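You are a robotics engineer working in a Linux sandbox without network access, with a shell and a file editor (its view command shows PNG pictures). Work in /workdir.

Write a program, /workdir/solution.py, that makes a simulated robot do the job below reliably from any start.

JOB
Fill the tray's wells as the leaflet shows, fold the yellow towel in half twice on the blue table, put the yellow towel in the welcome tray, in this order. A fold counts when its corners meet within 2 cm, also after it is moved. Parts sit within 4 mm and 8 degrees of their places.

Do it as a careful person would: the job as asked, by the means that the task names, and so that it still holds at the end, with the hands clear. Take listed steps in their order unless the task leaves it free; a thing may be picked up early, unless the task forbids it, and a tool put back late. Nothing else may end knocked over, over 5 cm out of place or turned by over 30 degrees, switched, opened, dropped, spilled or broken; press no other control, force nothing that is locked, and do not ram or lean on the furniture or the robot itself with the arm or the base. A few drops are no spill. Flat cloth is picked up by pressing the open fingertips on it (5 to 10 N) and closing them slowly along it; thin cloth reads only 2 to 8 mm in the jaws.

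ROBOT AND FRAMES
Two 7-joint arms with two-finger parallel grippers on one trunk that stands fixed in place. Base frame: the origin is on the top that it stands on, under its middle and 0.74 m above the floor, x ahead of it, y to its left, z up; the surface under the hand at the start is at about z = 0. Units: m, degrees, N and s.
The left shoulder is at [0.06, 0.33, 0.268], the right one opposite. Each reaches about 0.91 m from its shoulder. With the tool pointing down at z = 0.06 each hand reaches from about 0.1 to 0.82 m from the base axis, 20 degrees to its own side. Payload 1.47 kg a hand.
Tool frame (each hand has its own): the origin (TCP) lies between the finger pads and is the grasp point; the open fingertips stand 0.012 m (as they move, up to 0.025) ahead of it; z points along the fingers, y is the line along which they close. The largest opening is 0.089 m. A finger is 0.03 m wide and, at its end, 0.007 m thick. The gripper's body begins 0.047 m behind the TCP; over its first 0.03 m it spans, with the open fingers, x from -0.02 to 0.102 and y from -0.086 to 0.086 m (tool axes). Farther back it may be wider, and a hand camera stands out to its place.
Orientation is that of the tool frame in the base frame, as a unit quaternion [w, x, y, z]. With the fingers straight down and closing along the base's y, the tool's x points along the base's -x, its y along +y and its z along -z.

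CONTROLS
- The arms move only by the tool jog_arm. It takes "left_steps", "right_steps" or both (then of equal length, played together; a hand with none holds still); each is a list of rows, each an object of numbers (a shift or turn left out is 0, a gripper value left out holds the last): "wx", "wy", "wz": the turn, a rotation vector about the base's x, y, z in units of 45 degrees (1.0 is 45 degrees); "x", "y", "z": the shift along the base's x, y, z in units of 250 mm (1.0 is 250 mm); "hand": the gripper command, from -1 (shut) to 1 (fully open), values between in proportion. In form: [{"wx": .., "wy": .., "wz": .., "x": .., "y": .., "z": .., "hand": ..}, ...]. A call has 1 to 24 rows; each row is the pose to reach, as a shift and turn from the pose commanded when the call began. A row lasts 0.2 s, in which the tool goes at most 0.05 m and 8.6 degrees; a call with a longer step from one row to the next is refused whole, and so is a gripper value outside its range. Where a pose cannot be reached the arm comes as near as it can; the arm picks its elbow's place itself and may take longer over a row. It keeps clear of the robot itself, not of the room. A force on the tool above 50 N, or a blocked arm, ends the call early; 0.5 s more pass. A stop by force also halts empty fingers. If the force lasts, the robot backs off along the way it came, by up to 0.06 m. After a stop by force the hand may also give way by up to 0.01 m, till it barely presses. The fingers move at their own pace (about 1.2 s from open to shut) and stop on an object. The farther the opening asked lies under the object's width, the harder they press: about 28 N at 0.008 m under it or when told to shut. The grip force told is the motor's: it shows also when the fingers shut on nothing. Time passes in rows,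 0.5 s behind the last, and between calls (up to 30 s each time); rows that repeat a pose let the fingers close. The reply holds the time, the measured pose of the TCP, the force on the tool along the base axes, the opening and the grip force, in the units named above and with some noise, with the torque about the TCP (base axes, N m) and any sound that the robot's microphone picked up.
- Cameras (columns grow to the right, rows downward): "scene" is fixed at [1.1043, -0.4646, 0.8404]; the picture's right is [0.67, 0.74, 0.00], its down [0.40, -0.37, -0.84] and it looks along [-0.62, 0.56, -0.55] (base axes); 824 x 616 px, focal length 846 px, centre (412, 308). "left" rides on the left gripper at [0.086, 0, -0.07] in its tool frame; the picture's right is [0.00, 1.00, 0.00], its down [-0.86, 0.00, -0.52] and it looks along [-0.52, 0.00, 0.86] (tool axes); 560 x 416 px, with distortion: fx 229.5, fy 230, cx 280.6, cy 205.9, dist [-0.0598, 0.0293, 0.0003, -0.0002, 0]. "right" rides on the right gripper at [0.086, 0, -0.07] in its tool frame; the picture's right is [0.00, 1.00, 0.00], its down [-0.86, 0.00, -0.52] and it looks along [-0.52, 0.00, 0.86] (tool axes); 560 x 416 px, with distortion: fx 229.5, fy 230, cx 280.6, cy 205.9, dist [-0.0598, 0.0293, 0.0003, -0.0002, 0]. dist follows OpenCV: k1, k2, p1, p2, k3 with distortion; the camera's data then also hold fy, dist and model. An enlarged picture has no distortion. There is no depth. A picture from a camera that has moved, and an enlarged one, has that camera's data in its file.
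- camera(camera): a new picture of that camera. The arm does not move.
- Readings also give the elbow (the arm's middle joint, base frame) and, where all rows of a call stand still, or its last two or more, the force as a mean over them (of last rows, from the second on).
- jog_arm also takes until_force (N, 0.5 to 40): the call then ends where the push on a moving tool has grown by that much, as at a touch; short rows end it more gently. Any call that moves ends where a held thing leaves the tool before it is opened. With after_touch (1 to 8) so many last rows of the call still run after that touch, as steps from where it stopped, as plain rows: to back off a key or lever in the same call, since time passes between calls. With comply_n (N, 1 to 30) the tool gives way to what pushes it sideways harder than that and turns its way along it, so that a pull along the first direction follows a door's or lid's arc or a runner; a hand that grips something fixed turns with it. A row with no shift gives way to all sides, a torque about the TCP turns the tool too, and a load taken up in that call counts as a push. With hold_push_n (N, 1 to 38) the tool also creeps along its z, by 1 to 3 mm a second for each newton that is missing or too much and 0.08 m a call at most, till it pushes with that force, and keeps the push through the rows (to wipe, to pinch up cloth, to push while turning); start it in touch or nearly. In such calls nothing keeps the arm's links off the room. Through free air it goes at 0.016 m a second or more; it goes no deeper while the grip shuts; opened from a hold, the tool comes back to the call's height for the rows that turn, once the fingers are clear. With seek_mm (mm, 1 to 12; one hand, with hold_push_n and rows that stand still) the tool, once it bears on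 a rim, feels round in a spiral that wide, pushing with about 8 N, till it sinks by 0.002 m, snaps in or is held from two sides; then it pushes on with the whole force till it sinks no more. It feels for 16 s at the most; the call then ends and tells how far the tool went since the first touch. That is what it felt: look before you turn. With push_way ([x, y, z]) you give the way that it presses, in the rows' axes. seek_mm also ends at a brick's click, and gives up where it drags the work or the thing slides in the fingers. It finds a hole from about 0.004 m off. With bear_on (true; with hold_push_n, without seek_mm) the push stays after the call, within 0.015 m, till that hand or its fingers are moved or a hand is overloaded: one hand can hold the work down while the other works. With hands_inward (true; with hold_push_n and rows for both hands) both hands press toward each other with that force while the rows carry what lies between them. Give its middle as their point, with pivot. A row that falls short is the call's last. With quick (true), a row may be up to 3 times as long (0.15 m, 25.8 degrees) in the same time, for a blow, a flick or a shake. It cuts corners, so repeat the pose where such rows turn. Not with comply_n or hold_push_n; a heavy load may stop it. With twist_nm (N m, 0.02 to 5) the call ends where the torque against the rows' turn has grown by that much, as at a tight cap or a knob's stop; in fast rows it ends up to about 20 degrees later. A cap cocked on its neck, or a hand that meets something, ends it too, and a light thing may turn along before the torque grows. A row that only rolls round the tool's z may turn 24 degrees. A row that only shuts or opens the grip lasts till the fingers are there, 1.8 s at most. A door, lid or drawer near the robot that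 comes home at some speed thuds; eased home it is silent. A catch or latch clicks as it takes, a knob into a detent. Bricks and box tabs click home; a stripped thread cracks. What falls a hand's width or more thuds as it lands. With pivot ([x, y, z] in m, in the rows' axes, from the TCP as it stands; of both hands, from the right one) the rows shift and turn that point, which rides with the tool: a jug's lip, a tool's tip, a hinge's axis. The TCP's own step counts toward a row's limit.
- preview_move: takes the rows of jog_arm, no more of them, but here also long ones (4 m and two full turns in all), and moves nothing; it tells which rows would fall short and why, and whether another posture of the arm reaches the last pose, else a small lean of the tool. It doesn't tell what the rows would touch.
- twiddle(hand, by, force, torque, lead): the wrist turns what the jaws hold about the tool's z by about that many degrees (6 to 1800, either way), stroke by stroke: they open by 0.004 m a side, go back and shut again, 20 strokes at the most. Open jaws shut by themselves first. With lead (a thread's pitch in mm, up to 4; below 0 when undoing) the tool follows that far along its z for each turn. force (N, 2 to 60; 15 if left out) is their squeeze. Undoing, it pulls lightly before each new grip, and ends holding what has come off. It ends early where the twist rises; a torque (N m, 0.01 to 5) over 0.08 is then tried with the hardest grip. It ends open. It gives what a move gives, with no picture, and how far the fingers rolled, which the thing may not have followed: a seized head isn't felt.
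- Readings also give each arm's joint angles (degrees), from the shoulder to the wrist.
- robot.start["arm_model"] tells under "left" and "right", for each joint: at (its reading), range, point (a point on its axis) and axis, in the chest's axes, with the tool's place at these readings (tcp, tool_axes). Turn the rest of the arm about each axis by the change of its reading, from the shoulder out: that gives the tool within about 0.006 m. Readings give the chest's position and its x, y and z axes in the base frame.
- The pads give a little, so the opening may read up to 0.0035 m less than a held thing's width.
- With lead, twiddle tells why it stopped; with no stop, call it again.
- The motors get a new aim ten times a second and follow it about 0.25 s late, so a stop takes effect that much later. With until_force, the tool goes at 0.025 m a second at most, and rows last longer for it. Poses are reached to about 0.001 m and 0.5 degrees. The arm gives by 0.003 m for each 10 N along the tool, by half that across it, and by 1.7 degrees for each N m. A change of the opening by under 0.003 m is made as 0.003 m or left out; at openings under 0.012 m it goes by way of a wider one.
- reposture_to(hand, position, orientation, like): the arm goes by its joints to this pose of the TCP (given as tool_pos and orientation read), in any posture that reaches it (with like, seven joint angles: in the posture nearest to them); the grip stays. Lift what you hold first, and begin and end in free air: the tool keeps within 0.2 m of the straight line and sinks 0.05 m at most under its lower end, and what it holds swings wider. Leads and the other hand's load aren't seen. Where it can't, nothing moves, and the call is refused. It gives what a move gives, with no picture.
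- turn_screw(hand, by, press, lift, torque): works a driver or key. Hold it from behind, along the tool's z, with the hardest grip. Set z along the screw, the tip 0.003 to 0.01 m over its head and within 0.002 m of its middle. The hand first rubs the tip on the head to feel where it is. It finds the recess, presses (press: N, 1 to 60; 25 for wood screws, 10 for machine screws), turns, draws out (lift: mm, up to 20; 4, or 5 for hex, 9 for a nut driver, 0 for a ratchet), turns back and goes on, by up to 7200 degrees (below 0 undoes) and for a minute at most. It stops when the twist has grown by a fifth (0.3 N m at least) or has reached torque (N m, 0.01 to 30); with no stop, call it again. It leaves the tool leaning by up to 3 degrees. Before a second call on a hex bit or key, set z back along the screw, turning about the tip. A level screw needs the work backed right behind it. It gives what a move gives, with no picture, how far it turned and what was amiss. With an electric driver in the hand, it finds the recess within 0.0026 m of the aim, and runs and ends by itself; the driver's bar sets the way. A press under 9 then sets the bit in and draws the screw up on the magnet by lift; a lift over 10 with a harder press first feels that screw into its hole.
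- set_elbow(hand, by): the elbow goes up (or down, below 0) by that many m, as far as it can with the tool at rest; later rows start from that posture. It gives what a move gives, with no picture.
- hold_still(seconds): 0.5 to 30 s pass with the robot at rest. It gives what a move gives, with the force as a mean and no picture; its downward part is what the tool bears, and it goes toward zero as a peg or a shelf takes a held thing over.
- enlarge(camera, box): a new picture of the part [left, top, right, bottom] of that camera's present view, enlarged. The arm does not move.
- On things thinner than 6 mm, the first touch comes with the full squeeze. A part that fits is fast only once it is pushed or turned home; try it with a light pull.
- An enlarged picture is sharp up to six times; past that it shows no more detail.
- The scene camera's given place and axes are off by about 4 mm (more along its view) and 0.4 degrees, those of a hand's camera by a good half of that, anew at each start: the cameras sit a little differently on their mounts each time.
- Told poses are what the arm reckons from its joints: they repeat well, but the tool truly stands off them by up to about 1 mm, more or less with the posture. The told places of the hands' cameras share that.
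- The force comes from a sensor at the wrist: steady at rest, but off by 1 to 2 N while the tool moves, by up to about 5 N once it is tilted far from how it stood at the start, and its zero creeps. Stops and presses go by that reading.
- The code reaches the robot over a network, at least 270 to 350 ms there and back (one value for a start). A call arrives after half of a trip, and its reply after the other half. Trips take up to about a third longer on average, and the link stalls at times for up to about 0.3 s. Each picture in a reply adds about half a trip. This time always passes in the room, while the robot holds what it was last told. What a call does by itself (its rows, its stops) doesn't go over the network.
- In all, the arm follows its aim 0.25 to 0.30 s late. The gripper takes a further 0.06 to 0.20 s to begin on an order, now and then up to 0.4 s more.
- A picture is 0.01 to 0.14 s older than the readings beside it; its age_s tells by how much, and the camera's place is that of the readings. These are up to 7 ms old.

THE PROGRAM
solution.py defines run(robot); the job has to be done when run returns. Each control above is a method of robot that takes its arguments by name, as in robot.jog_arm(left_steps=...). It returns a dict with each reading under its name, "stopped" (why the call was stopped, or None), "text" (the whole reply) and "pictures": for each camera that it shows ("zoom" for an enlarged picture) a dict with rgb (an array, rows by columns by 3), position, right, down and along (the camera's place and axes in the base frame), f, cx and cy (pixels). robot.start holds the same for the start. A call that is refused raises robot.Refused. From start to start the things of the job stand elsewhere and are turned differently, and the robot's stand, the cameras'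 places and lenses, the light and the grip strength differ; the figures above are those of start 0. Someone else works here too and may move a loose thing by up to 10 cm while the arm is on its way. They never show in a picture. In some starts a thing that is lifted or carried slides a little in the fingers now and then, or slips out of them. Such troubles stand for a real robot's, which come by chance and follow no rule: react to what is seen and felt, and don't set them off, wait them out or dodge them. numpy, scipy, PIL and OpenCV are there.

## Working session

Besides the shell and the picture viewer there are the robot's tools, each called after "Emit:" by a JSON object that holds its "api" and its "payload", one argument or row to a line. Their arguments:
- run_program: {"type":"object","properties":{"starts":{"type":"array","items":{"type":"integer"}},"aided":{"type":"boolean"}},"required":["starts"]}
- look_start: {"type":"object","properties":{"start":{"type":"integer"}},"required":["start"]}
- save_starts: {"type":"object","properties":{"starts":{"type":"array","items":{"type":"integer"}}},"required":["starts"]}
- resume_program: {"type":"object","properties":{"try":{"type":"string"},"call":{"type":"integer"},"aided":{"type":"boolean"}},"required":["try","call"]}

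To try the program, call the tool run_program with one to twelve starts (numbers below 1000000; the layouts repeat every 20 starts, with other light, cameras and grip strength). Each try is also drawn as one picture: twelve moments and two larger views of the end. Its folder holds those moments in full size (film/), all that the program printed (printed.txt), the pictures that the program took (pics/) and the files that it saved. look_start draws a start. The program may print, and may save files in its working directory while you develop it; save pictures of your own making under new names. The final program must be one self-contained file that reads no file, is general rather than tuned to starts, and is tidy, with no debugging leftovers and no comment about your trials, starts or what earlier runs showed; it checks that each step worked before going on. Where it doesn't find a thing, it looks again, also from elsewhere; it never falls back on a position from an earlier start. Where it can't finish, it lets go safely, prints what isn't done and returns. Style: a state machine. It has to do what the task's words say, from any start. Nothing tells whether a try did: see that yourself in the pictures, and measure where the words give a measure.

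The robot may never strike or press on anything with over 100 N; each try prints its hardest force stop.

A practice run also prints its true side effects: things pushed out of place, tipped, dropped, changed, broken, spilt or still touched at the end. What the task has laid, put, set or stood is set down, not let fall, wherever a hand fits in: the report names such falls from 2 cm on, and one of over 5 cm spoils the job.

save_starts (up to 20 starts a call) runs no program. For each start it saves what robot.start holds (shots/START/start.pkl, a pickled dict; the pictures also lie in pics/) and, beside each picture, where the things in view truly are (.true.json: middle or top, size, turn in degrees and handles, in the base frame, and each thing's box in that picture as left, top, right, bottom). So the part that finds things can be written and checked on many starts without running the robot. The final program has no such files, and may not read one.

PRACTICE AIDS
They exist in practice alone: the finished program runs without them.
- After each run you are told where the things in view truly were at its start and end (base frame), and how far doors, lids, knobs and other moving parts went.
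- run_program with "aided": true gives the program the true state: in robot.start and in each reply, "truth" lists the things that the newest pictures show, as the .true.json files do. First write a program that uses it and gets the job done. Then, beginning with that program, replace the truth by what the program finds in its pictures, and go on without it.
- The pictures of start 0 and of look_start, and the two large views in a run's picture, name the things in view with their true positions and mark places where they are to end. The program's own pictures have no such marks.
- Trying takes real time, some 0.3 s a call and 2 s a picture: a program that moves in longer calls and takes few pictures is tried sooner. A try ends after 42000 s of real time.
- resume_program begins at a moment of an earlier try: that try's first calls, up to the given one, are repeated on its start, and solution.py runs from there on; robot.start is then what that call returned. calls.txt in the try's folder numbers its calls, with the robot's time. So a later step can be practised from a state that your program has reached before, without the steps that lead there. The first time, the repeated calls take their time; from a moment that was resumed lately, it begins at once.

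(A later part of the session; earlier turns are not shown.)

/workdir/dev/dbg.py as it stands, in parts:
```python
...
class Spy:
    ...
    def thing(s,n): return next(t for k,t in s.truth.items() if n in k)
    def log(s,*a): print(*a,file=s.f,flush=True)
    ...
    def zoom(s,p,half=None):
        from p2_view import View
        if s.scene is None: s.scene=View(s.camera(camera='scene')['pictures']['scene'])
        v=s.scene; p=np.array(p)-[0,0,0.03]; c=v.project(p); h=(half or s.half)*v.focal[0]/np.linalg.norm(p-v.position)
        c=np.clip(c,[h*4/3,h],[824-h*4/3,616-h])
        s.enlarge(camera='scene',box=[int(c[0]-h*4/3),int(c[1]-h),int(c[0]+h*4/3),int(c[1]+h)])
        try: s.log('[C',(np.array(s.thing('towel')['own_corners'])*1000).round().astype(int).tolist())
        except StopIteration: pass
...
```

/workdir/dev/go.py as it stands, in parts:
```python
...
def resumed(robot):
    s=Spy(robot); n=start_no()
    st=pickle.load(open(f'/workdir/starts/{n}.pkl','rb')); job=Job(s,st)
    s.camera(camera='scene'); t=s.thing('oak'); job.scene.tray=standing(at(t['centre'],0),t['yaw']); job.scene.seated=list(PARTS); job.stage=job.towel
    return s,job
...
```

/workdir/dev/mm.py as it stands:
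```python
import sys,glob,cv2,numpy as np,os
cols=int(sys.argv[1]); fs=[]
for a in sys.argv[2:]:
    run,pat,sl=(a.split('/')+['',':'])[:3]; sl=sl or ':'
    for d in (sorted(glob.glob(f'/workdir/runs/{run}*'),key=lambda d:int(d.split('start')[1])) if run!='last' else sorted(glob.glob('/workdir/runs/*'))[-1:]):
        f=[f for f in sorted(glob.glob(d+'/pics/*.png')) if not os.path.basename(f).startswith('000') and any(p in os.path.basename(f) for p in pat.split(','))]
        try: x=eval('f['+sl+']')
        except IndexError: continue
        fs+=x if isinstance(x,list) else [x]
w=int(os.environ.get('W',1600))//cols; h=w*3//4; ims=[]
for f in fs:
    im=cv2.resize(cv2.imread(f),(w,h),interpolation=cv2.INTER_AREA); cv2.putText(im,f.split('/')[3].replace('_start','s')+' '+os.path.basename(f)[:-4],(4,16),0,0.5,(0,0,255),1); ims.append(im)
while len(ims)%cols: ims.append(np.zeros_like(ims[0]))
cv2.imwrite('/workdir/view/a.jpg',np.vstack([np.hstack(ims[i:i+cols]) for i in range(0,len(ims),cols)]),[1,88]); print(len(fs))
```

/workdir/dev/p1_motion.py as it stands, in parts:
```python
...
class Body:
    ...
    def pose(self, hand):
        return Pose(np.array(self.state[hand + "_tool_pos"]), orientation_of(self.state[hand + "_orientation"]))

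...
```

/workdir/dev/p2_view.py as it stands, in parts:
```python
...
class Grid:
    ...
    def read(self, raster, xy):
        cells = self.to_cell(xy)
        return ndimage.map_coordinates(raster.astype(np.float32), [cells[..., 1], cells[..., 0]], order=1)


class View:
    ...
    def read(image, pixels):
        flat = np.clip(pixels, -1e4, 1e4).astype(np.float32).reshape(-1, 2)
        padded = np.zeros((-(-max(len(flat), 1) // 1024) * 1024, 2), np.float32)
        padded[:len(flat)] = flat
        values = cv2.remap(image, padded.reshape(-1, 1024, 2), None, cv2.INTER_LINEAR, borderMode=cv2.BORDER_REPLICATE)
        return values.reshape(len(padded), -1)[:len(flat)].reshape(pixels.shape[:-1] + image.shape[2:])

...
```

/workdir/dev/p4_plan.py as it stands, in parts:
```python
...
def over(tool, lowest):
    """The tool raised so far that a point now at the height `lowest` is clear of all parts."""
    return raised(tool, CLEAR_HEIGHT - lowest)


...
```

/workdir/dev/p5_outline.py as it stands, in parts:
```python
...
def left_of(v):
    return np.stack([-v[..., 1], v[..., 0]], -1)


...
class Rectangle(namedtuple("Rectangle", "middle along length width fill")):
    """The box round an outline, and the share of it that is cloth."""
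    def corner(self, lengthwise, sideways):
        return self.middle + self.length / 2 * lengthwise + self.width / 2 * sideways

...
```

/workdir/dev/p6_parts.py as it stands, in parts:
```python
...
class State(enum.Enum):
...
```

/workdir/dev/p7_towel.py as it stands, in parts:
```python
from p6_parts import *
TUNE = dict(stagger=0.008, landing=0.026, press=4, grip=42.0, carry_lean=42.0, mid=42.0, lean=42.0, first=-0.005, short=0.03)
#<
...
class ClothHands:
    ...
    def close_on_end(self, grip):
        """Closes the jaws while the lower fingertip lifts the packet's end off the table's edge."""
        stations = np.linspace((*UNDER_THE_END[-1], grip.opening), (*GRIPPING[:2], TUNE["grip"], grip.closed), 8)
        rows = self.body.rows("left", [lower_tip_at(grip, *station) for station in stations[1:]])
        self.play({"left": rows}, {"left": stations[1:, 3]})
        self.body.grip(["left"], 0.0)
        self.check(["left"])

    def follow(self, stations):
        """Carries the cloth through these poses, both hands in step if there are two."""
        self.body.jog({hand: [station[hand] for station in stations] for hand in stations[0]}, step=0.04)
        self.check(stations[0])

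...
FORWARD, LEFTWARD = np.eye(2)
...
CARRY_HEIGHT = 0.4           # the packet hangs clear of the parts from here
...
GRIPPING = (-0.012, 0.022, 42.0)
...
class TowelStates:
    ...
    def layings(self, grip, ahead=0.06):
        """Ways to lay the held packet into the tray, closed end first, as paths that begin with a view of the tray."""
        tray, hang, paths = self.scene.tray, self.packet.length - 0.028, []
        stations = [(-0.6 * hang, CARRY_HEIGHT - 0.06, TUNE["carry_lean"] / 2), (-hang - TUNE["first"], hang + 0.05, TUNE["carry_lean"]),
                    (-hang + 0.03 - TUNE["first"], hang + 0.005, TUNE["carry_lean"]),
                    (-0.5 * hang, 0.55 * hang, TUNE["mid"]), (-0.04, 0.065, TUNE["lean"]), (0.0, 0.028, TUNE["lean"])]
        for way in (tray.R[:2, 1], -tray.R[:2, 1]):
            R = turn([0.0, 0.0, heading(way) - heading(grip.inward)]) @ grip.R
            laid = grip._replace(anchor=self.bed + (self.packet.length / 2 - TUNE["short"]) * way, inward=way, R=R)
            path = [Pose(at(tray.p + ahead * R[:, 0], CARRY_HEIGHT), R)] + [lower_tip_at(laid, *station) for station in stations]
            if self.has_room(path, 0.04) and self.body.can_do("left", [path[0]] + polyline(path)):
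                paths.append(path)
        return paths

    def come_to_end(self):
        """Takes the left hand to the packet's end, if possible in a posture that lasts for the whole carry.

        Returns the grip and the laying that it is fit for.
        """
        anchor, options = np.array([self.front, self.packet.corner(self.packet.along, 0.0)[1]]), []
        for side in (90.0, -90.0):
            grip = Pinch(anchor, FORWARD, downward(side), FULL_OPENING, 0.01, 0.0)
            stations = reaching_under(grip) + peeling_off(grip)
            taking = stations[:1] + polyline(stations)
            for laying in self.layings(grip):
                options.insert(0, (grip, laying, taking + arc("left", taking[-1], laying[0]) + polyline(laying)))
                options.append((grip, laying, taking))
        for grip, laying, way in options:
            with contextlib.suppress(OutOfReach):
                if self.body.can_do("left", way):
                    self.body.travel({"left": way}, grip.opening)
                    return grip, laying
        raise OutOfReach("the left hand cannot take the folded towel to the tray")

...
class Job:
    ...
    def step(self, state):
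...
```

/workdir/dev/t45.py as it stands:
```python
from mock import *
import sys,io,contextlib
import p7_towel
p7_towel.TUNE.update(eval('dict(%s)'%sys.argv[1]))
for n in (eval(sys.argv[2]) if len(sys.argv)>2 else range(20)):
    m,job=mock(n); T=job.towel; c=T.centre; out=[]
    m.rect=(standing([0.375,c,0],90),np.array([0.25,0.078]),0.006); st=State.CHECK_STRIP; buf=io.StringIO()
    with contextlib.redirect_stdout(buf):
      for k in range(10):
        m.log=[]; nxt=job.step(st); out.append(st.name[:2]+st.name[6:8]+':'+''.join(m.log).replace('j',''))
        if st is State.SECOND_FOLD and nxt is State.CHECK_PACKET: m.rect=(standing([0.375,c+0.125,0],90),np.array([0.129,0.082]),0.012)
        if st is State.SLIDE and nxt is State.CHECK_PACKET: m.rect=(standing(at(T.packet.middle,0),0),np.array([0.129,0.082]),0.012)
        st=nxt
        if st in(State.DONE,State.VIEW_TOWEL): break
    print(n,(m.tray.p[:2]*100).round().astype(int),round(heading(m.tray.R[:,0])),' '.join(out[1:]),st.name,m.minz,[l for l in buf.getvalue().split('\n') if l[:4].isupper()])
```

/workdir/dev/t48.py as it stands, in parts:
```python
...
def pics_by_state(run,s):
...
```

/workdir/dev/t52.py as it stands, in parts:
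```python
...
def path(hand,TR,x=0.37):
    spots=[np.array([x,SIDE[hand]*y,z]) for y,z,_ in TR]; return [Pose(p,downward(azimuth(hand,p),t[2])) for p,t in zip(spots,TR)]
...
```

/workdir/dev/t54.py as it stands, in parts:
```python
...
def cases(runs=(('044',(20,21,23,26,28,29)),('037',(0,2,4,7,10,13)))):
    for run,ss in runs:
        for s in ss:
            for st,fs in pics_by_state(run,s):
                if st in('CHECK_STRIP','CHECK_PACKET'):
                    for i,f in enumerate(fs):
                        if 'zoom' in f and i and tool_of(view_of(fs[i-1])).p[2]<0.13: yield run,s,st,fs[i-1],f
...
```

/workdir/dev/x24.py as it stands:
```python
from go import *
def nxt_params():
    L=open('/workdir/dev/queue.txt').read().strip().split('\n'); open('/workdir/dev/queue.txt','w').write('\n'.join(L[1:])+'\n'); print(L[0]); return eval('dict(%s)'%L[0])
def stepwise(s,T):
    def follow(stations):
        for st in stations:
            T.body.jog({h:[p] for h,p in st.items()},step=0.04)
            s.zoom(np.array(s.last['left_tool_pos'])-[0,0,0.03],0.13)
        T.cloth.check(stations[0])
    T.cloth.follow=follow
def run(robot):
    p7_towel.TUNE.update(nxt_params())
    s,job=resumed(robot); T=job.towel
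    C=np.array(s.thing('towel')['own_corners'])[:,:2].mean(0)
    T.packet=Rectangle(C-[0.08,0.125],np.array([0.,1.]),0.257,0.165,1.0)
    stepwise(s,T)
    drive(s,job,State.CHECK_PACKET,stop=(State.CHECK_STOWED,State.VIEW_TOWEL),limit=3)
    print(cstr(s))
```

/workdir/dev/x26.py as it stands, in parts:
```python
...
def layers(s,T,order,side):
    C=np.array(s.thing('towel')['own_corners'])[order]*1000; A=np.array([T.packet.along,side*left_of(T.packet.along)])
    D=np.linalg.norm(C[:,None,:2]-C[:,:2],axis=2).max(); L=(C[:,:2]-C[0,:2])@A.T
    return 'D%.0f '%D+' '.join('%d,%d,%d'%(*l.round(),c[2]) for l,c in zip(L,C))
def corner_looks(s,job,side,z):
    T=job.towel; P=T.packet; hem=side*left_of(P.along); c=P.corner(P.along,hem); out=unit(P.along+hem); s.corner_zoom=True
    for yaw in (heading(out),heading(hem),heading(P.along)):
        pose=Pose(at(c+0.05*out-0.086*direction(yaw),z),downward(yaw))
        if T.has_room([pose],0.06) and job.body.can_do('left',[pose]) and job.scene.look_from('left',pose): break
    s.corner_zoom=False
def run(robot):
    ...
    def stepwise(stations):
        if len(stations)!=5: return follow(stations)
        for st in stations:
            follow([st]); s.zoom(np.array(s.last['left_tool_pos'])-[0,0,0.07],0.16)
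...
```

View /workdir/view/a.jpg

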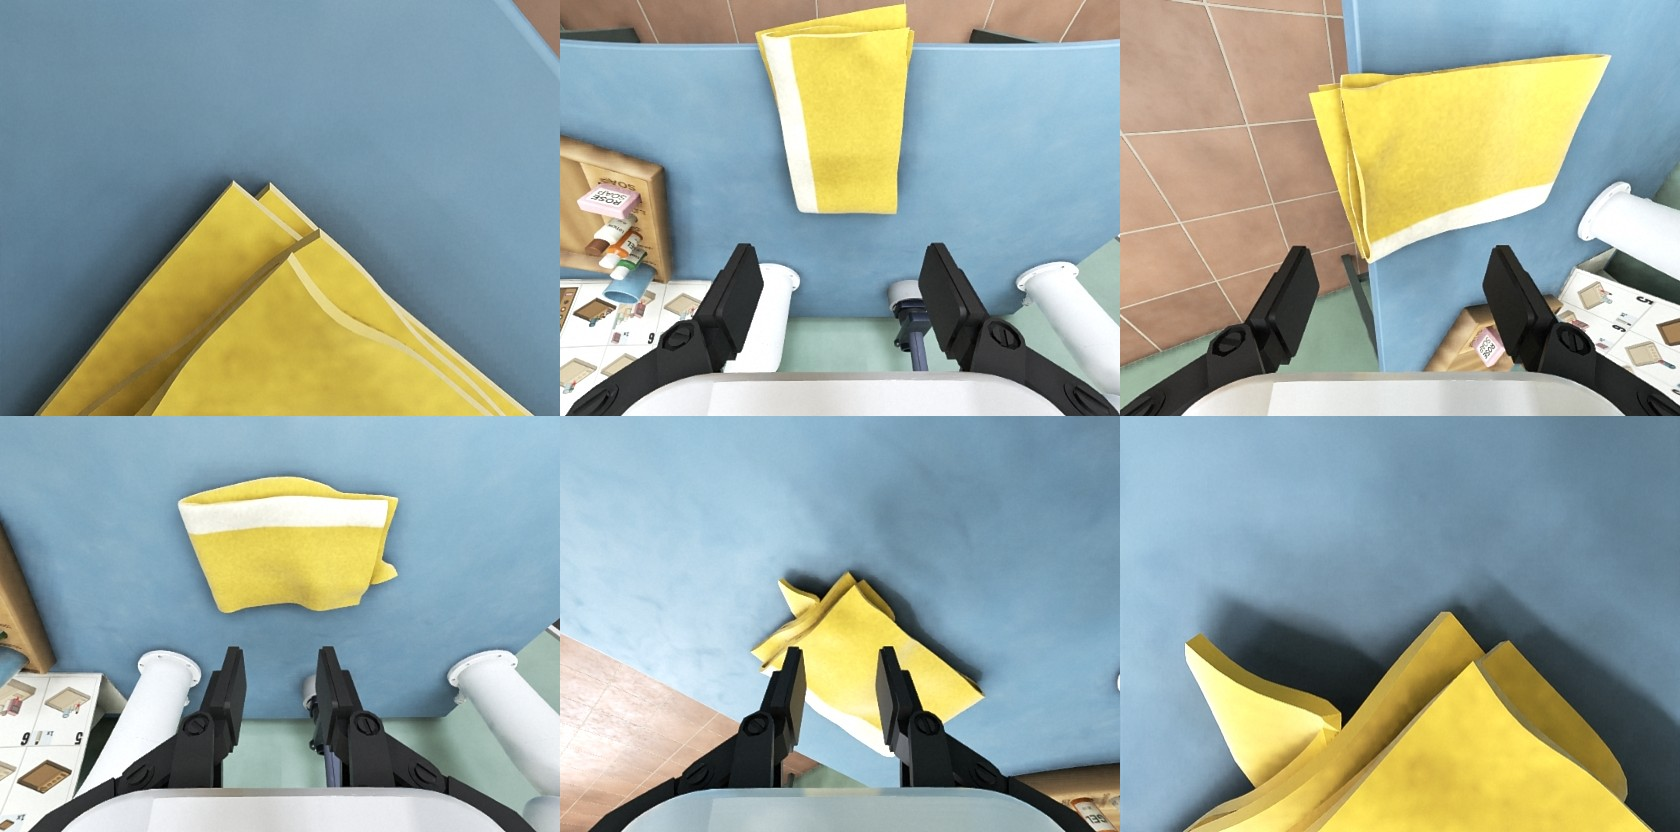

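```bash
cd /workdir/dev; python3 - <<'EOF'
p='p7_towel.py'; s=open(p).read()
s=s.replace('grip=42.0, carry_lean=42.0, mid=42.0, lean=42.0, first=-0.005, short=0.03)','grip=42.0, carry_lean=28.0, mid=30.0, lean=35.0, touch=0.028, short=0.04, aside=0.0)')
old=s[s.index('        stations = [(-0.6 * hang'):s.index('        for way in (tray.R[:2, 1]')]
new='''        stations = [(-0.6 * hang, CARRY_HEIGHT - 0.06, TUNE["carry_lean"] / 2), (-hang + TUNE["touch"], hang + 0.04, TUNE["carry_lean"]),
                    (-hang + TUNE["touch"], hang - 0.02, TUNE["carry_lean"]),
                    (-0.5 * hang, 0.62 * hang, TUNE["mid"]), (-0.04, 0.07, TUNE["lean"]), (0.0, 0.028, TUNE["lean"])]
'''
s=s.replace(old,new)
s=s.replace('self.packet.corner(self.packet.along, 0.0)[1]]), []','self.packet.corner(self.packet.along, 0.0)[1] + TUNE["aside"]]), []')
open(p,'w').write(s)
EOF
cat > x29.py <<'EOF'
from go import *
from x24 import nxt_params
from x26 import layers,corner_looks
def run(robot):
    P=nxt_params(); fine=P.pop('fine',0); p7_towel.TUNE.update(P)
    s,job=resumed(robot); T=job.towel; body=job.body
    order=np.argsort(np.array(s.thing('towel')['own_corners'])[:,2]); side=P.get('side',-1)
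    T.packet=Rectangle(np.array([0.425,T.centre+0.17]),FORWARD,0.257,0.165,1.0)
    print('pre',layers(s,T,order,side))
    state=State.CHECK_PACKET; follow=T.cloth.follow; over=T.come_over_tray
    def tell(name):
        s.zoom(np.array(s.last['left_tool_pos'])-[0,0,0.04],0.13); tool=body.pose('left')
        L=(np.array(s.thing('towel')['own_corners'])[order]-tool.p)@tool.R*1000
        print(' ',name,s.last['left_opening'],' '.join('%d,%d,%d'%tuple(l) for l in L.round()))
    def stepwise(stations):
        if len(stations)==4: follow(stations); return tell('peel')
        for part in (stations[:3],stations[3:4],stations[4:5],stations[5:]) if fine else (stations,): follow(part); tell('lay')
    def overtray(*a): r=over(*a); tell('over'); return r
    T.cloth.follow=stepwise; T.come_over_tray=overtray
    try:
      for k in range(9):
        s.log('#',state.name,s.n); nxt=job.step(state)
        if state is State.STOW: s.zoom(at(T.packet.middle,0.03),0.16)
        if state is State.CHECK_STOWED: corner_looks(s,job,side,0.125)
        print(s.n,state.name,'>',nxt.name,layers(s,T,order,side),'at %d,%d'%((T.packet.middle-T.bed)@T.packet.along*1000,(T.packet.middle-T.bed)@left_of(T.packet.along)*1000),round(time.time()-s.t0))
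        if nxt in (State.DONE,State.VIEW_TOWEL,State.RECOVER): break
        state=nxt
    except Exception: print(traceback.format_exc()[-900:])
EOF
python3 t45.py "" "[14]"; cd ..; cat > solution.py <<'EOF'
import sys
sys.path.insert(0,'/workdir/dev')
from x29 import run
EOF
python3 -c "import solution; print('ok')"; echo "fine=1" > dev/queue.txt; sed -n 287,293p runs/047_start34/calls.txt
```

```text
14 [29 63] 66 SE_F: CHPA: SL:R CHPA: ST:R CHST: DONE [0.2, 0.23] []
ok
287 519.6 s jog_arm
288 521.0 s jog_arm
289 521.4 s preview_move
290 524.8 s jog_arm
291 525.1 s camera
292 528.8 s reposture_to
293 529.2 s preview_move
```

Emit:
{"api": "resume_program", "payload": {
  "try": "047_start34",
  "call": 288,
  "aided": true
}}

```text
start 34: the program ran to its end; ended at 574 s after 36 calls; force stops 0; side effects: none; picture: runs/048_start34/film.png
truly, at the start (base frame, m): oak welcome tray middle [0.29, 0.633, 0.017], turned 66.0 degrees; blue tooth tumbler middle [0.177, -0.103, 0.043], turned 90.0 degrees; little shampoo bottle middle [0.229, -0.011, 0.039], turned -170.0 degrees; little gel bottle middle [0.094, -0.015, 0.043], turned 9.0 degrees; little lotion bottle middle [0.334, -0.135, 0.046], turned 171.0 degrees; wrapped rose soap middle [0.445, -0.028, 0.031], turned -55.0 degrees; yellow towel middle [0.285, 0.247, 0.022], its own corners [[0.215, 0.169, 0.009], [0.28, 0.336, 0.003], [0.279, 0.276, 0.068], [0.397, 0.128, 0.003]], 26% lying open; welcome tray top [0.306, 0.668, 0.006], turned 66.0 degrees
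truly, at the end (base frame, m): oak welcome tray middle [0.29, 0.633, 0.017], turned 66.0 degrees; blue tooth tumbler middle [0.142, 0.586, 0.049], turned 141.0 degrees; little shampoo bottle middle [0.204, 0.558, 0.045], turned -124.0 degrees; little gel bottle middle [0.252, 0.536, 0.049], turned -7.0 degrees; little lotion bottle middle [0.298, 0.516, 0.052], turned -146.0 degrees; wrapped rose soap middle [0.347, 0.493, 0.037], turned -114.0 degrees; yellow towel middle [0.317, 0.68, 0.019], its own corners [[0.253, 0.791, 0.021], [0.223, 0.79, 0.015], [0.227, 0.788, 0.009], [0.25, 0.791, 0.027]], 27% lying open; blue table top [0.17, 0.3, 0.0], turned 90.0 degrees; welcome tray top [0.306, 0.668, 0.006], turned 66.0 degrees; welcome tray leaflet middle [-0.047, 0.699, 0.133], turned 89.0 degrees
fine=1
pre D20 0,0,0 6,-4,3 -12,5,14 -10,-1,20
packet: 0.270 by 0.164, fill 0.89
4 CHECK_PACKET > STOW D20 0,0,0 6,-3,3 -12,4,14 -10,-2,20 at 56,-504 9
  peel 0.0105 75,-23,7 74,-16,-1 86,9,12 73,32,7
  over 0.0105 73,-8,6 73,-2,-3 71,43,16 60,53,9
  lay 0.0105 70,-21,1 71,-10,-3 84,-6,11 83,13,11
  lay 0.0105 52,-45,2 70,-11,-3 83,-7,12 83,12,11
  lay 0.0105 70,-27,10 67,-22,2 85,-2,19 83,9,13
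  lay 0.0105 72,-19,10 70,-15,1 85,0,17 82,7,10
29 STOW > CHECK_STOWED D30 0,0,9 4,0,15 -22,14,21 -20,12,27 at 0,0 208
packet: 0.252 by 0.161, fill 0.92
36 CHECK_STOWED > DONE D30 0,0,9 4,0,15 -23,13,21 -20,12,27 at -2,-10 225
```

```bash
cd /workdir; ls -la --time-style=full-iso runs/048_start34/log.txt; W=1680 python3 dev/mm.py 4 048/zoom/-8:
```

```text
-rw-r--r-- 1 agent agent 3348 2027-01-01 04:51:21.391549043 +0000 runs/048_start34/log.txt
8
```

View /workdir/view/a.jpg

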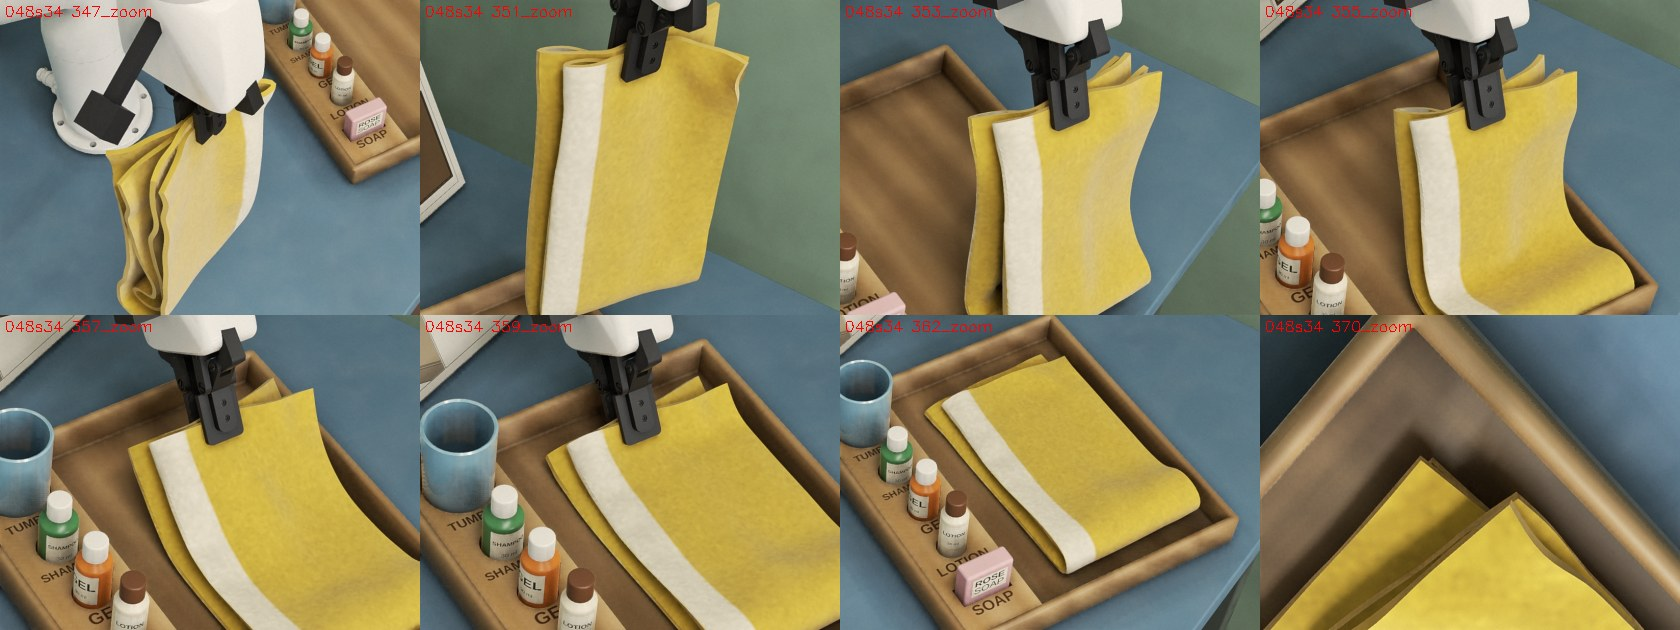

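```bash
cd /workdir; python3 - <<'EOF'
p='dev/x29.py'; s=open(p).read()
s=s.replace("if len(stations)==4: follow(stations); return tell('peel')","if len(stations)==4: tell('grip'); follow(stations); return tell('peel')")
s=s.replace("    print('pre',layers(s,T,order,side))\n","")
s=s.replace("        print(s.n,state.name","        if state is State.CHECK_STOWED: print(s.n,state.name")
open(p,'w').write(s)
EOF
cat > dev/queue.txt <<'EOF'
fine=0
carry_lean=42,mid=42,lean=42,touch=0.035
touch=0.052
EOF
grep -n "jog_arm" runs/048_start34/log.txt | cut -c1-130 | head -12
```

```text
4:3 t=526/7 jog_arm {'left_steps': 13}  |l [0.456, 0.1704, 0.2299] o=0.0848 F=[0.0, 0.3, 0.2] e=0.11
9:7 t=533/18 jog_arm {'left_steps': 5}  |l [0.5372, 0.1844, 0.1007] o=0.0888 F=[0.2, 0.0, 0.7] e=0.25
11:9 t=537/30 jog_arm {'left_steps': 12}  |l [0.5071, 0.1856, 0.0433] o=0.0888 F=[-0.2, -0.1, 0.8] e=0.32
12:10 t=540/46 jog_arm {'left_steps': 7}  |l [0.5213, 0.1849, 0.0437] o=0.0128 F=[-0.3, -0.1, 0.6] e=0.31
13:11 t=541/57 jog_arm {'left_steps': 1}  |l [0.5214, 0.1847, 0.0438] o=0.0107 F=[-0.2, -0.1, 0.7] e=0.31
14:12 t=544/80 jog_arm {'left_steps': 12}  |l [0.3643, 0.1854, 0.4009] o=0.0105 F=[0.0, 0.1, -0.3] e=-0.00
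19:16 t=551/122 jog_arm {'left_steps': 21}  |l [0.3152, 0.6879, 0.4003] o=0.0105 F=[0.1, -0.1, -0.4] e=0.05
23:19 t=554/146 jog_arm {'left_steps': 7}  |l [0.4074, 0.6227, 0.2466] o=0.0105 F=[0.5, -0.1, -0.2] e=0.04
26:21 t=556/161 jog_arm {'left_steps': 3}  |l [0.3215, 0.6637, 0.1741] o=0.0105 F=[0.3, -0.1, 0.0] e=0.05
29:23 t=558/173 jog_arm {'left_steps': 3}  |l [0.2469, 0.6979, 0.0946] o=0.0105 F=[0.5, 0.1, 0.1] e=0.15
32:25 t=560/184 jog_arm {'left_steps': 2}  |l [0.2109, 0.7152, 0.0513] o=0.0105 F=[0.7, 0.0, 0.8] e=0.18
35:27 t=562/198 jog_arm {'left_steps': 1}  |l [0.2107, 0.7149, 0.0514] o=0.0403 F=[0.5, 0.3, 0.5] e=0.18
```

Emit:
{"api": "resume_program", "payload": {
  "try": "047_start34",
  "call": 288,
  "aided": true
}}

```text
start 34: the program ran to its end; ended at 572 s after 31 calls; force stops 0; side effects: none; picture: runs/049_start34/film.png
truly, at the start (base frame, m): oak welcome tray middle [0.29, 0.633, 0.017], turned 66.0 degrees; blue tooth tumbler middle [0.177, -0.103, 0.043], turned 90.0 degrees; little shampoo bottle middle [0.229, -0.011, 0.039], turned -170.0 degrees; little gel bottle middle [0.094, -0.015, 0.043], turned 9.0 degrees; little lotion bottle middle [0.334, -0.135, 0.046], turned 171.0 degrees; wrapped rose soap middle [0.445, -0.028, 0.031], turned -55.0 degrees; yellow towel middle [0.285, 0.247, 0.022], its own corners [[0.215, 0.169, 0.009], [0.28, 0.336, 0.003], [0.279, 0.276, 0.068], [0.397, 0.128, 0.003]], 26% lying open; welcome tray top [0.306, 0.668, 0.006], turned 66.0 degrees
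truly, at the end (base frame, m): oak welcome tray middle [0.29, 0.633, 0.017], turned 66.0 degrees; blue tooth tumbler middle [0.142, 0.586, 0.049], turned 141.0 degrees; little shampoo bottle middle [0.204, 0.558, 0.045], turned -124.0 degrees; little gel bottle middle [0.252, 0.536, 0.049], turned -7.0 degrees; little lotion bottle middle [0.298, 0.516, 0.052], turned -146.0 degrees; wrapped rose soap middle [0.347, 0.493, 0.037], turned -114.0 degrees; yellow towel middle [0.313, 0.681, 0.019], its own corners [[0.25, 0.792, 0.021], [0.22, 0.792, 0.015], [0.224, 0.79, 0.009], [0.247, 0.792, 0.027]], 27% lying open; blue table top [0.17, 0.3, 0.0], turned 90.0 degrees; welcome tray top [0.306, 0.668, 0.006], turned 66.0 degrees; welcome tray leaflet middle [-0.047, 0.699, 0.133], turned 89.0 degrees
fine=0
packet: 0.270 by 0.164, fill 0.89
  grip 0.0105 74,-30,5 69,-26,-6 82,-11,5 76,3,-3
  peel 0.0101 77,-22,7 76,-15,-1 87,6,11 79,22,6
  over 0.0097 75,-7,7 74,-2,-1 67,50,19 55,57,12
  lay 0.0101 74,-17,11 72,-14,1 85,2,18 81,8,10
packet: 0.254 by 0.161, fill 0.91
31 CHECK_STOWED > DONE D30 0,0,9 4,0,15 -23,12,21 -20,11,27 at -2,-9 252
```

Emit:
{"api": "resume_program", "payload": {
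  "try": "047_start34",
  "call": 288,
  "aided": true
}}

```text
start 34: the program ran to its end; ended at 566 s after 30 calls; force stops 0; side effects: none; picture: runs/050_start34/film.png
truly, at the start (base frame, m): oak welcome tray middle [0.29, 0.633, 0.017], turned 66.0 degrees; blue tooth tumbler middle [0.177, -0.103, 0.043], turned 90.0 degrees; little shampoo bottle middle [0.229, -0.011, 0.039], turned -170.0 degrees; little gel bottle middle [0.094, -0.015, 0.043], turned 9.0 degrees; little lotion bottle middle [0.334, -0.135, 0.046], turned 171.0 degrees; wrapped rose soap middle [0.445, -0.028, 0.031], turned -55.0 degrees; yellow towel middle [0.285, 0.247, 0.022], its own corners [[0.215, 0.169, 0.009], [0.28, 0.336, 0.003], [0.279, 0.276, 0.068], [0.397, 0.128, 0.003]], 26% lying open; welcome tray top [0.306, 0.668, 0.006], turned 66.0 degrees
truly, at the end (base frame, m): oak welcome tray middle [0.29, 0.633, 0.017], turned 66.0 degrees; blue tooth tumbler middle [0.142, 0.586, 0.049], turned 141.0 degrees; little shampoo bottle middle [0.204, 0.558, 0.045], turned -124.0 degrees; little gel bottle middle [0.252, 0.536, 0.049], turned -7.0 degrees; little lotion bottle middle [0.298, 0.516, 0.052], turned -146.0 degrees; wrapped rose soap middle [0.347, 0.493, 0.037], turned -114.0 degrees; yellow towel middle [0.292, 0.659, 0.019], its own corners [[0.359, 0.549, 0.021], [0.385, 0.548, 0.015], [0.381, 0.55, 0.009], [0.365, 0.552, 0.028]], 27% lying open; blue table top [0.17, 0.3, 0.0], turned 90.0 degrees; welcome tray top [0.306, 0.668, 0.006], turned 66.0 degrees; welcome tray leaflet middle [-0.047, 0.699, 0.133], turned 89.0 degrees
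carry_lean=42,mid=42,lean=42,touch=0.035
packet: 0.270 by 0.164, fill 0.89
  grip 0.0105 -74,29,4 -69,26,-6 -82,12,5 -76,-2,-4
  peel 0.0101 -75,25,7 -74,20,-1 -87,-4,10 -77,-25,6
  over 0.0101 -74,29,5 -76,15,-2 -86,-10,10 -73,-33,6
  lay 0.0101 -76,25,11 -73,22,2 -86,2,13 -79,-7,4
packet: 0.265 by 0.169, fill 0.90
30 CHECK_STOWED > DONE D26 0,0,9 4,0,15 -20,9,21 -16,4,28 at -7,-19 208
```

Emit:
{"api": "resume_program", "payload": {
  "try": "047_start34",
  "call": 288,
  "aided": true
}}

```text
start 34: the program ran to its end; ended at 570 s after 31 calls; force stops 0; side effects: none; picture: runs/051_start34/film.png
truly, at the start (base frame, m): oak welcome tray middle [0.29, 0.633, 0.017], turned 66.0 degrees; blue tooth tumbler middle [0.177, -0.103, 0.043], turned 90.0 degrees; little shampoo bottle middle [0.229, -0.011, 0.039], turned -170.0 degrees; little gel bottle middle [0.094, -0.015, 0.043], turned 9.0 degrees; little lotion bottle middle [0.334, -0.135, 0.046], turned 171.0 degrees; wrapped rose soap middle [0.445, -0.028, 0.031], turned -55.0 degrees; yellow towel middle [0.285, 0.247, 0.022], its own corners [[0.215, 0.169, 0.009], [0.28, 0.336, 0.003], [0.279, 0.276, 0.068], [0.397, 0.128, 0.003]], 26% lying open; welcome tray top [0.306, 0.668, 0.006], turned 66.0 degrees
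truly, at the end (base frame, m): oak welcome tray middle [0.29, 0.633, 0.017], turned 66.0 degrees; blue tooth tumbler middle [0.142, 0.586, 0.049], turned 142.0 degrees; little shampoo bottle middle [0.204, 0.558, 0.045], turned -124.0 degrees; little gel bottle middle [0.252, 0.536, 0.049], turned -7.0 degrees; little lotion bottle middle [0.298, 0.516, 0.052], turned -146.0 degrees; wrapped rose soap middle [0.347, 0.493, 0.037], turned -114.0 degrees; yellow towel middle [0.308, 0.674, 0.02], its own corners [[0.239, 0.771, 0.014], [0.2, 0.761, 0.016], [0.202, 0.773, 0.01], [0.246, 0.782, 0.034]], 27% lying open; blue table top [0.17, 0.3, 0.0], turned 90.0 degrees; welcome tray top [0.306, 0.668, 0.006], turned 66.0 degrees; welcome tray leaflet middle [-0.047, 0.699, 0.133], turned 89.0 degrees
touch=0.052
packet: 0.270 by 0.164, fill 0.89
  grip 0.0105 73,-29,5 68,-25,-5 82,-10,5 75,5,-3
  peel 0.0101 75,-24,7 74,-17,-1 85,9,11 78,19,6
  over 0.0101 73,-14,6 72,-7,-2 76,37,16 66,48,11
  lay 0.0101 44,-43,12 35,-35,8 61,-19,31 80,3,14
packet: 0.268 by 0.161, fill 0.88
31 CHECK_STOWED > DONE D51 0,0,10 -3,-12,16 -35,13,14 -37,25,34 at 9,-4 278
```

```bash
cd /workdir; python3 - <<'EOF'
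p='dev/p7_towel.py'; s=open(p).read()
s=s.replace('(*GRIPPING[:2], TUNE["grip"], grip.closed), 8)','(*TUNE["grip"], grip.closed), 9)')
s=s.replace('grip=42.0, carry_lean=28.0, mid=30.0, lean=35.0, touch=0.028,','grip=(-0.012, 0.022, 42.0), carry_lean=42.0, mid=42.0, lean=42.0, touch=0.03,')
open(p,'w').write(s)
p='dev/x29.py'; s=open(p).read()
s=s.replace("follow(stations); return tell('peel')","return follow(stations)").replace("tell('over'); ","")
open(p,'w').write(s)
EOF
cat > dev/queue.txt <<'EOF'
grip=(-0.024,0.034,18)
touch=0.015
EOF
```

```text
(no output)
```

Emit:
{"api": "resume_program", "payload": {
  "try": "047_start34",
  "call": 288,
  "aided": true
}}

```text
start 34: the program ran to its end; ended at 565 s after 28 calls; force stops 0; side effects: none; picture: runs/052_start34/film.png
truly, at the start (base frame, m): oak welcome tray middle [0.29, 0.633, 0.017], turned 66.0 degrees; blue tooth tumbler middle [0.177, -0.103, 0.043], turned 90.0 degrees; little shampoo bottle middle [0.229, -0.011, 0.039], turned -170.0 degrees; little gel bottle middle [0.094, -0.015, 0.043], turned 9.0 degrees; little lotion bottle middle [0.334, -0.135, 0.046], turned 171.0 degrees; wrapped rose soap middle [0.445, -0.028, 0.031], turned -55.0 degrees; yellow towel middle [0.285, 0.247, 0.022], its own corners [[0.215, 0.169, 0.009], [0.28, 0.336, 0.003], [0.279, 0.276, 0.068], [0.397, 0.128, 0.003]], 26% lying open; welcome tray top [0.306, 0.668, 0.006], turned 66.0 degrees
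truly, at the end (base frame, m): oak welcome tray middle [0.29, 0.633, 0.017], turned 66.0 degrees; blue tooth tumbler middle [0.142, 0.586, 0.049], turned 141.0 degrees; little shampoo bottle middle [0.204, 0.558, 0.045], turned -124.0 degrees; little gel bottle middle [0.252, 0.536, 0.049], turned -7.0 degrees; little lotion bottle middle [0.298, 0.516, 0.052], turned -146.0 degrees; wrapped rose soap middle [0.347, 0.493, 0.037], turned -114.0 degrees; yellow towel middle [0.293, 0.654, 0.019], its own corners [[0.362, 0.544, 0.022], [0.387, 0.545, 0.015], [0.381, 0.548, 0.009], [0.37, 0.547, 0.028]], 26% lying open; blue table top [0.17, 0.3, 0.0], turned 90.0 degrees; welcome tray top [0.306, 0.668, 0.006], turned 66.0 degrees; welcome tray leaflet middle [-0.047, 0.699, 0.133], turned 89.0 degrees
grip=(-0.024,0.034,18)
packet: 0.270 by 0.164, fill 0.89
  grip 0.0105 -74,28,6 -71,22,-6 -82,11,5 -75,-5,-5
  lay 0.0101 -75,25,11 -72,22,0 -86,3,12 -78,-11,2
packet: 0.261 by 0.167, fill 0.93
28 CHECK_STOWED > DONE D25 0,0,9 7,1,15 -17,10,22 -10,5,28 at -6,-14 228
```

Emit:
{"api": "resume_program", "payload": {
  "try": "047_start34",
  "call": 288,
  "aided": true
}}

```text
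start 34: the program ran to its end; ended at 567 s after 28 calls; force stops 0; side effects: none; picture: runs/053_start34/film.png
truly, at the start (base frame, m): oak welcome tray middle [0.29, 0.633, 0.017], turned 66.0 degrees; blue tooth tumbler middle [0.177, -0.103, 0.043], turned 90.0 degrees; little shampoo bottle middle [0.229, -0.011, 0.039], turned -170.0 degrees; little gel bottle middle [0.094, -0.015, 0.043], turned 9.0 degrees; little lotion bottle middle [0.334, -0.135, 0.046], turned 171.0 degrees; wrapped rose soap middle [0.445, -0.028, 0.031], turned -55.0 degrees; yellow towel middle [0.285, 0.247, 0.022], its own corners [[0.215, 0.169, 0.009], [0.28, 0.336, 0.003], [0.279, 0.276, 0.068], [0.397, 0.128, 0.003]], 26% lying open; welcome tray top [0.306, 0.668, 0.006], turned 66.0 degrees
truly, at the end (base frame, m): oak welcome tray middle [0.29, 0.633, 0.017], turned 66.0 degrees; blue tooth tumbler middle [0.142, 0.586, 0.049], turned 141.0 degrees; little shampoo bottle middle [0.204, 0.558, 0.045], turned -124.0 degrees; little gel bottle middle [0.252, 0.536, 0.049], turned -7.0 degrees; little lotion bottle middle [0.298, 0.516, 0.052], turned -146.0 degrees; wrapped rose soap middle [0.347, 0.493, 0.037], turned -114.0 degrees; yellow towel middle [0.291, 0.659, 0.018], its own corners [[0.364, 0.547, 0.021], [0.382, 0.549, 0.015], [0.378, 0.552, 0.009], [0.365, 0.552, 0.028]], 27% lying open; blue table top [0.17, 0.3, 0.0], turned 90.0 degrees; welcome tray top [0.306, 0.668, 0.006], turned 66.0 degrees; welcome tray leaflet middle [-0.047, 0.699, 0.133], turned 89.0 degrees
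touch=0.015
packet: 0.271 by 0.164, fill 0.89
  grip 0.0105 -73,30,4 -68,26,-6 -82,12,6 -76,-2,-3
  lay 0.0101 -75,25,12 -73,22,3 -84,9,13 -78,-4,6
packet: 0.263 by 0.168, fill 0.90
28 CHECK_STOWED > DONE D18 0,0,9 5,1,15 -11,10,21 -12,5,28 at -8,-18 219
```

```bash
cd /workdir; W=1680 python3 dev/mm.py 4 050/zoom/-4: 052/zoom/-4: 053/zoom/-4:
```

```text
12
```

View /workdir/view/a.jpg

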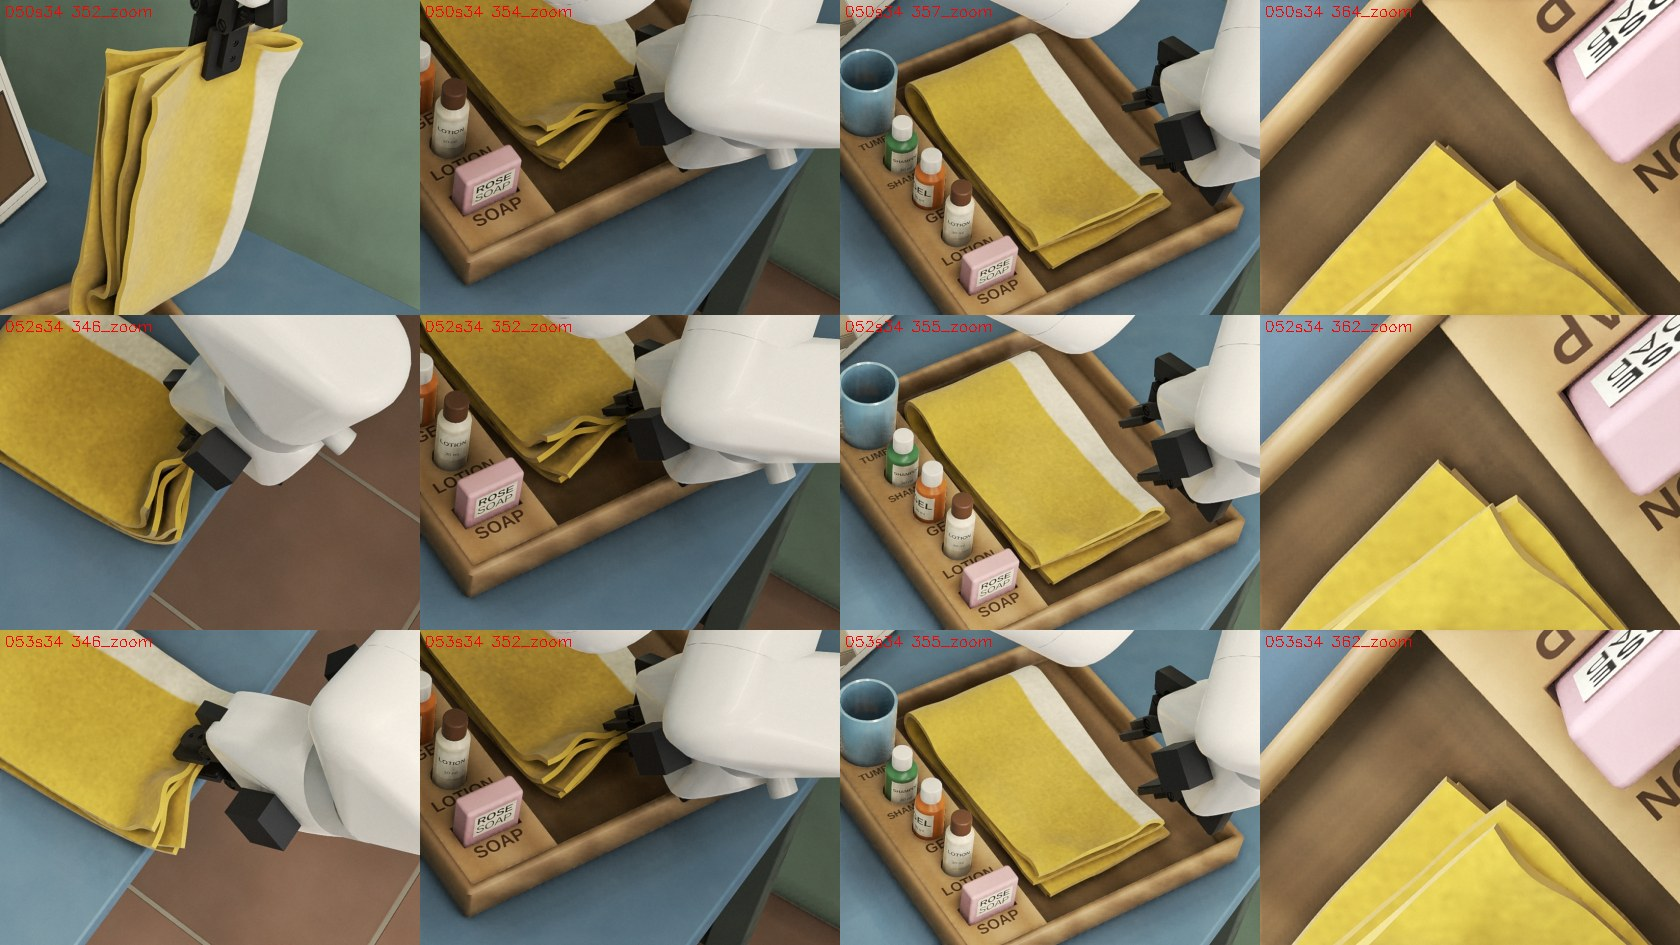

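```bash
cd /workdir; cat > dev/queue.txt <<'EOF'
touch=0.012,grip=(-0.022,0.03,25)
touch=0.012,short=0.028,grip=(-0.022,0.03,25)
EOF
```

```text
(no output)
```

Emit:
{"api": "resume_program", "payload": {
  "try": "047_start34",
  "call": 288,
  "aided": true
}}

```text
start 34: the program ran to its end; ended at 565 s after 28 calls; force stops 0; side effects: none; picture: runs/054_start34/film.png
truly, at the start (base frame, m): oak welcome tray middle [0.29, 0.633, 0.017], turned 66.0 degrees; blue tooth tumbler middle [0.177, -0.103, 0.043], turned 90.0 degrees; little shampoo bottle middle [0.229, -0.011, 0.039], turned -170.0 degrees; little gel bottle middle [0.094, -0.015, 0.043], turned 9.0 degrees; little lotion bottle middle [0.334, -0.135, 0.046], turned 171.0 degrees; wrapped rose soap middle [0.445, -0.028, 0.031], turned -55.0 degrees; yellow towel middle [0.285, 0.247, 0.022], its own corners [[0.215, 0.169, 0.009], [0.28, 0.336, 0.003], [0.279, 0.276, 0.068], [0.397, 0.128, 0.003]], 26% lying open; welcome tray top [0.306, 0.668, 0.006], turned 66.0 degrees
truly, at the end (base frame, m): oak welcome tray middle [0.29, 0.633, 0.017], turned 66.0 degrees; blue tooth tumbler middle [0.142, 0.586, 0.049], turned 141.0 degrees; little shampoo bottle middle [0.204, 0.558, 0.045], turned -124.0 degrees; little gel bottle middle [0.252, 0.536, 0.049], turned -7.0 degrees; little lotion bottle middle [0.298, 0.516, 0.052], turned -146.0 degrees; wrapped rose soap middle [0.347, 0.493, 0.037], turned -114.0 degrees; yellow towel middle [0.294, 0.655, 0.019], its own corners [[0.365, 0.543, 0.021], [0.384, 0.545, 0.015], [0.379, 0.547, 0.009], [0.369, 0.547, 0.028]], 27% lying open; blue table top [0.17, 0.3, 0.0], turned 90.0 degrees; welcome tray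 top [0.306, 0.668, 0.006], turned 66.0 degrees; welcome tray leaflet middle [-0.047, 0.699, 0.133], turned 89.0 degrees
touch=0.012,grip=(-0.022,0.03,25)
packet: 0.270 by 0.164, fill 0.89
  grip 0.0105 -75,29,3 -71,23,-8 -82,14,4 -75,-1,-5
  lay 0.0101 -77,23,10 -76,20,1 -86,10,12 -79,-2,3
packet: 0.260 by 0.167, fill 0.92
28 CHECK_STOWED > DONE D19 0,0,9 5,0,15 -12,9,21 -9,4,28 at -6,-14 232
```

```bash
cd /workdir; python3 - <<'EOF'
import sys; sys.path.insert(0,'/workdir/dev')
from t48 import *
import cv2
ims=[]
for run,ss in (('047',(27,31,33,34,36,37)),('044',(20,21))):
  for s in ss:
    for st,fs in pics_by_state(run,s):
        if st=='CHECK_STRIP':
            for f in [f for f in fs if 'zoom' in f][-2:]:
                im=cv2.resize(cv2.imread(f),(420,315),interpolation=cv2.INTER_AREA); cv2.putText(im,f'{s} '+f[-12:-4],(4,20),0,0.6,(0,0,255),2); ims.append(im)
ims=ims[:16]
cv2.imwrite('/workdir/view/a.jpg',np.vstack([np.hstack(ims[i:i+4]) for i in range(0,len(ims),4)]),[1,88])
EOF
cat dev/t54.py | head -40
```

```text
from t48 import *
def cases(runs=(('044',(20,21,23,26,28,29)),('037',(0,2,4,7,10,13)))):
    for run,ss in runs:
        for s in ss:
            for st,fs in pics_by_state(run,s):
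                if st in('CHECK_STRIP','CHECK_PACKET'):
                    for i,f in enumerate(fs):
                        if 'zoom' in f and i and tool_of(view_of(fs[i-1])).p[2]<0.13: yield run,s,st,fs[i-1],f
if __name__=='__main__':
    ims=[]
    for run,s,st,f,z in cases():
        v=view_of(f); C=np.array(thing(f,'towel')['own_corners']); d=np.linalg.norm(C-v.position,axis=1); c=C[d<d.min()+0.06]
        D=np.linalg.norm(c[:,None,:2]-c[:,:2],axis=2).max()*1000
        if st=='CHECK_STRIP' and D<13: continue
        im=cv2.resize(cv2.imread(z),(280,210),interpolation=cv2.INTER_AREA); cv2.putText(im,f"{run[1:]}s{s} {st[6:9]} {D:.0f}",(3,14),0,0.5,(0,0,255),1,cv2.LINE_AA); ims.append(im)
    show(ims,6)
```

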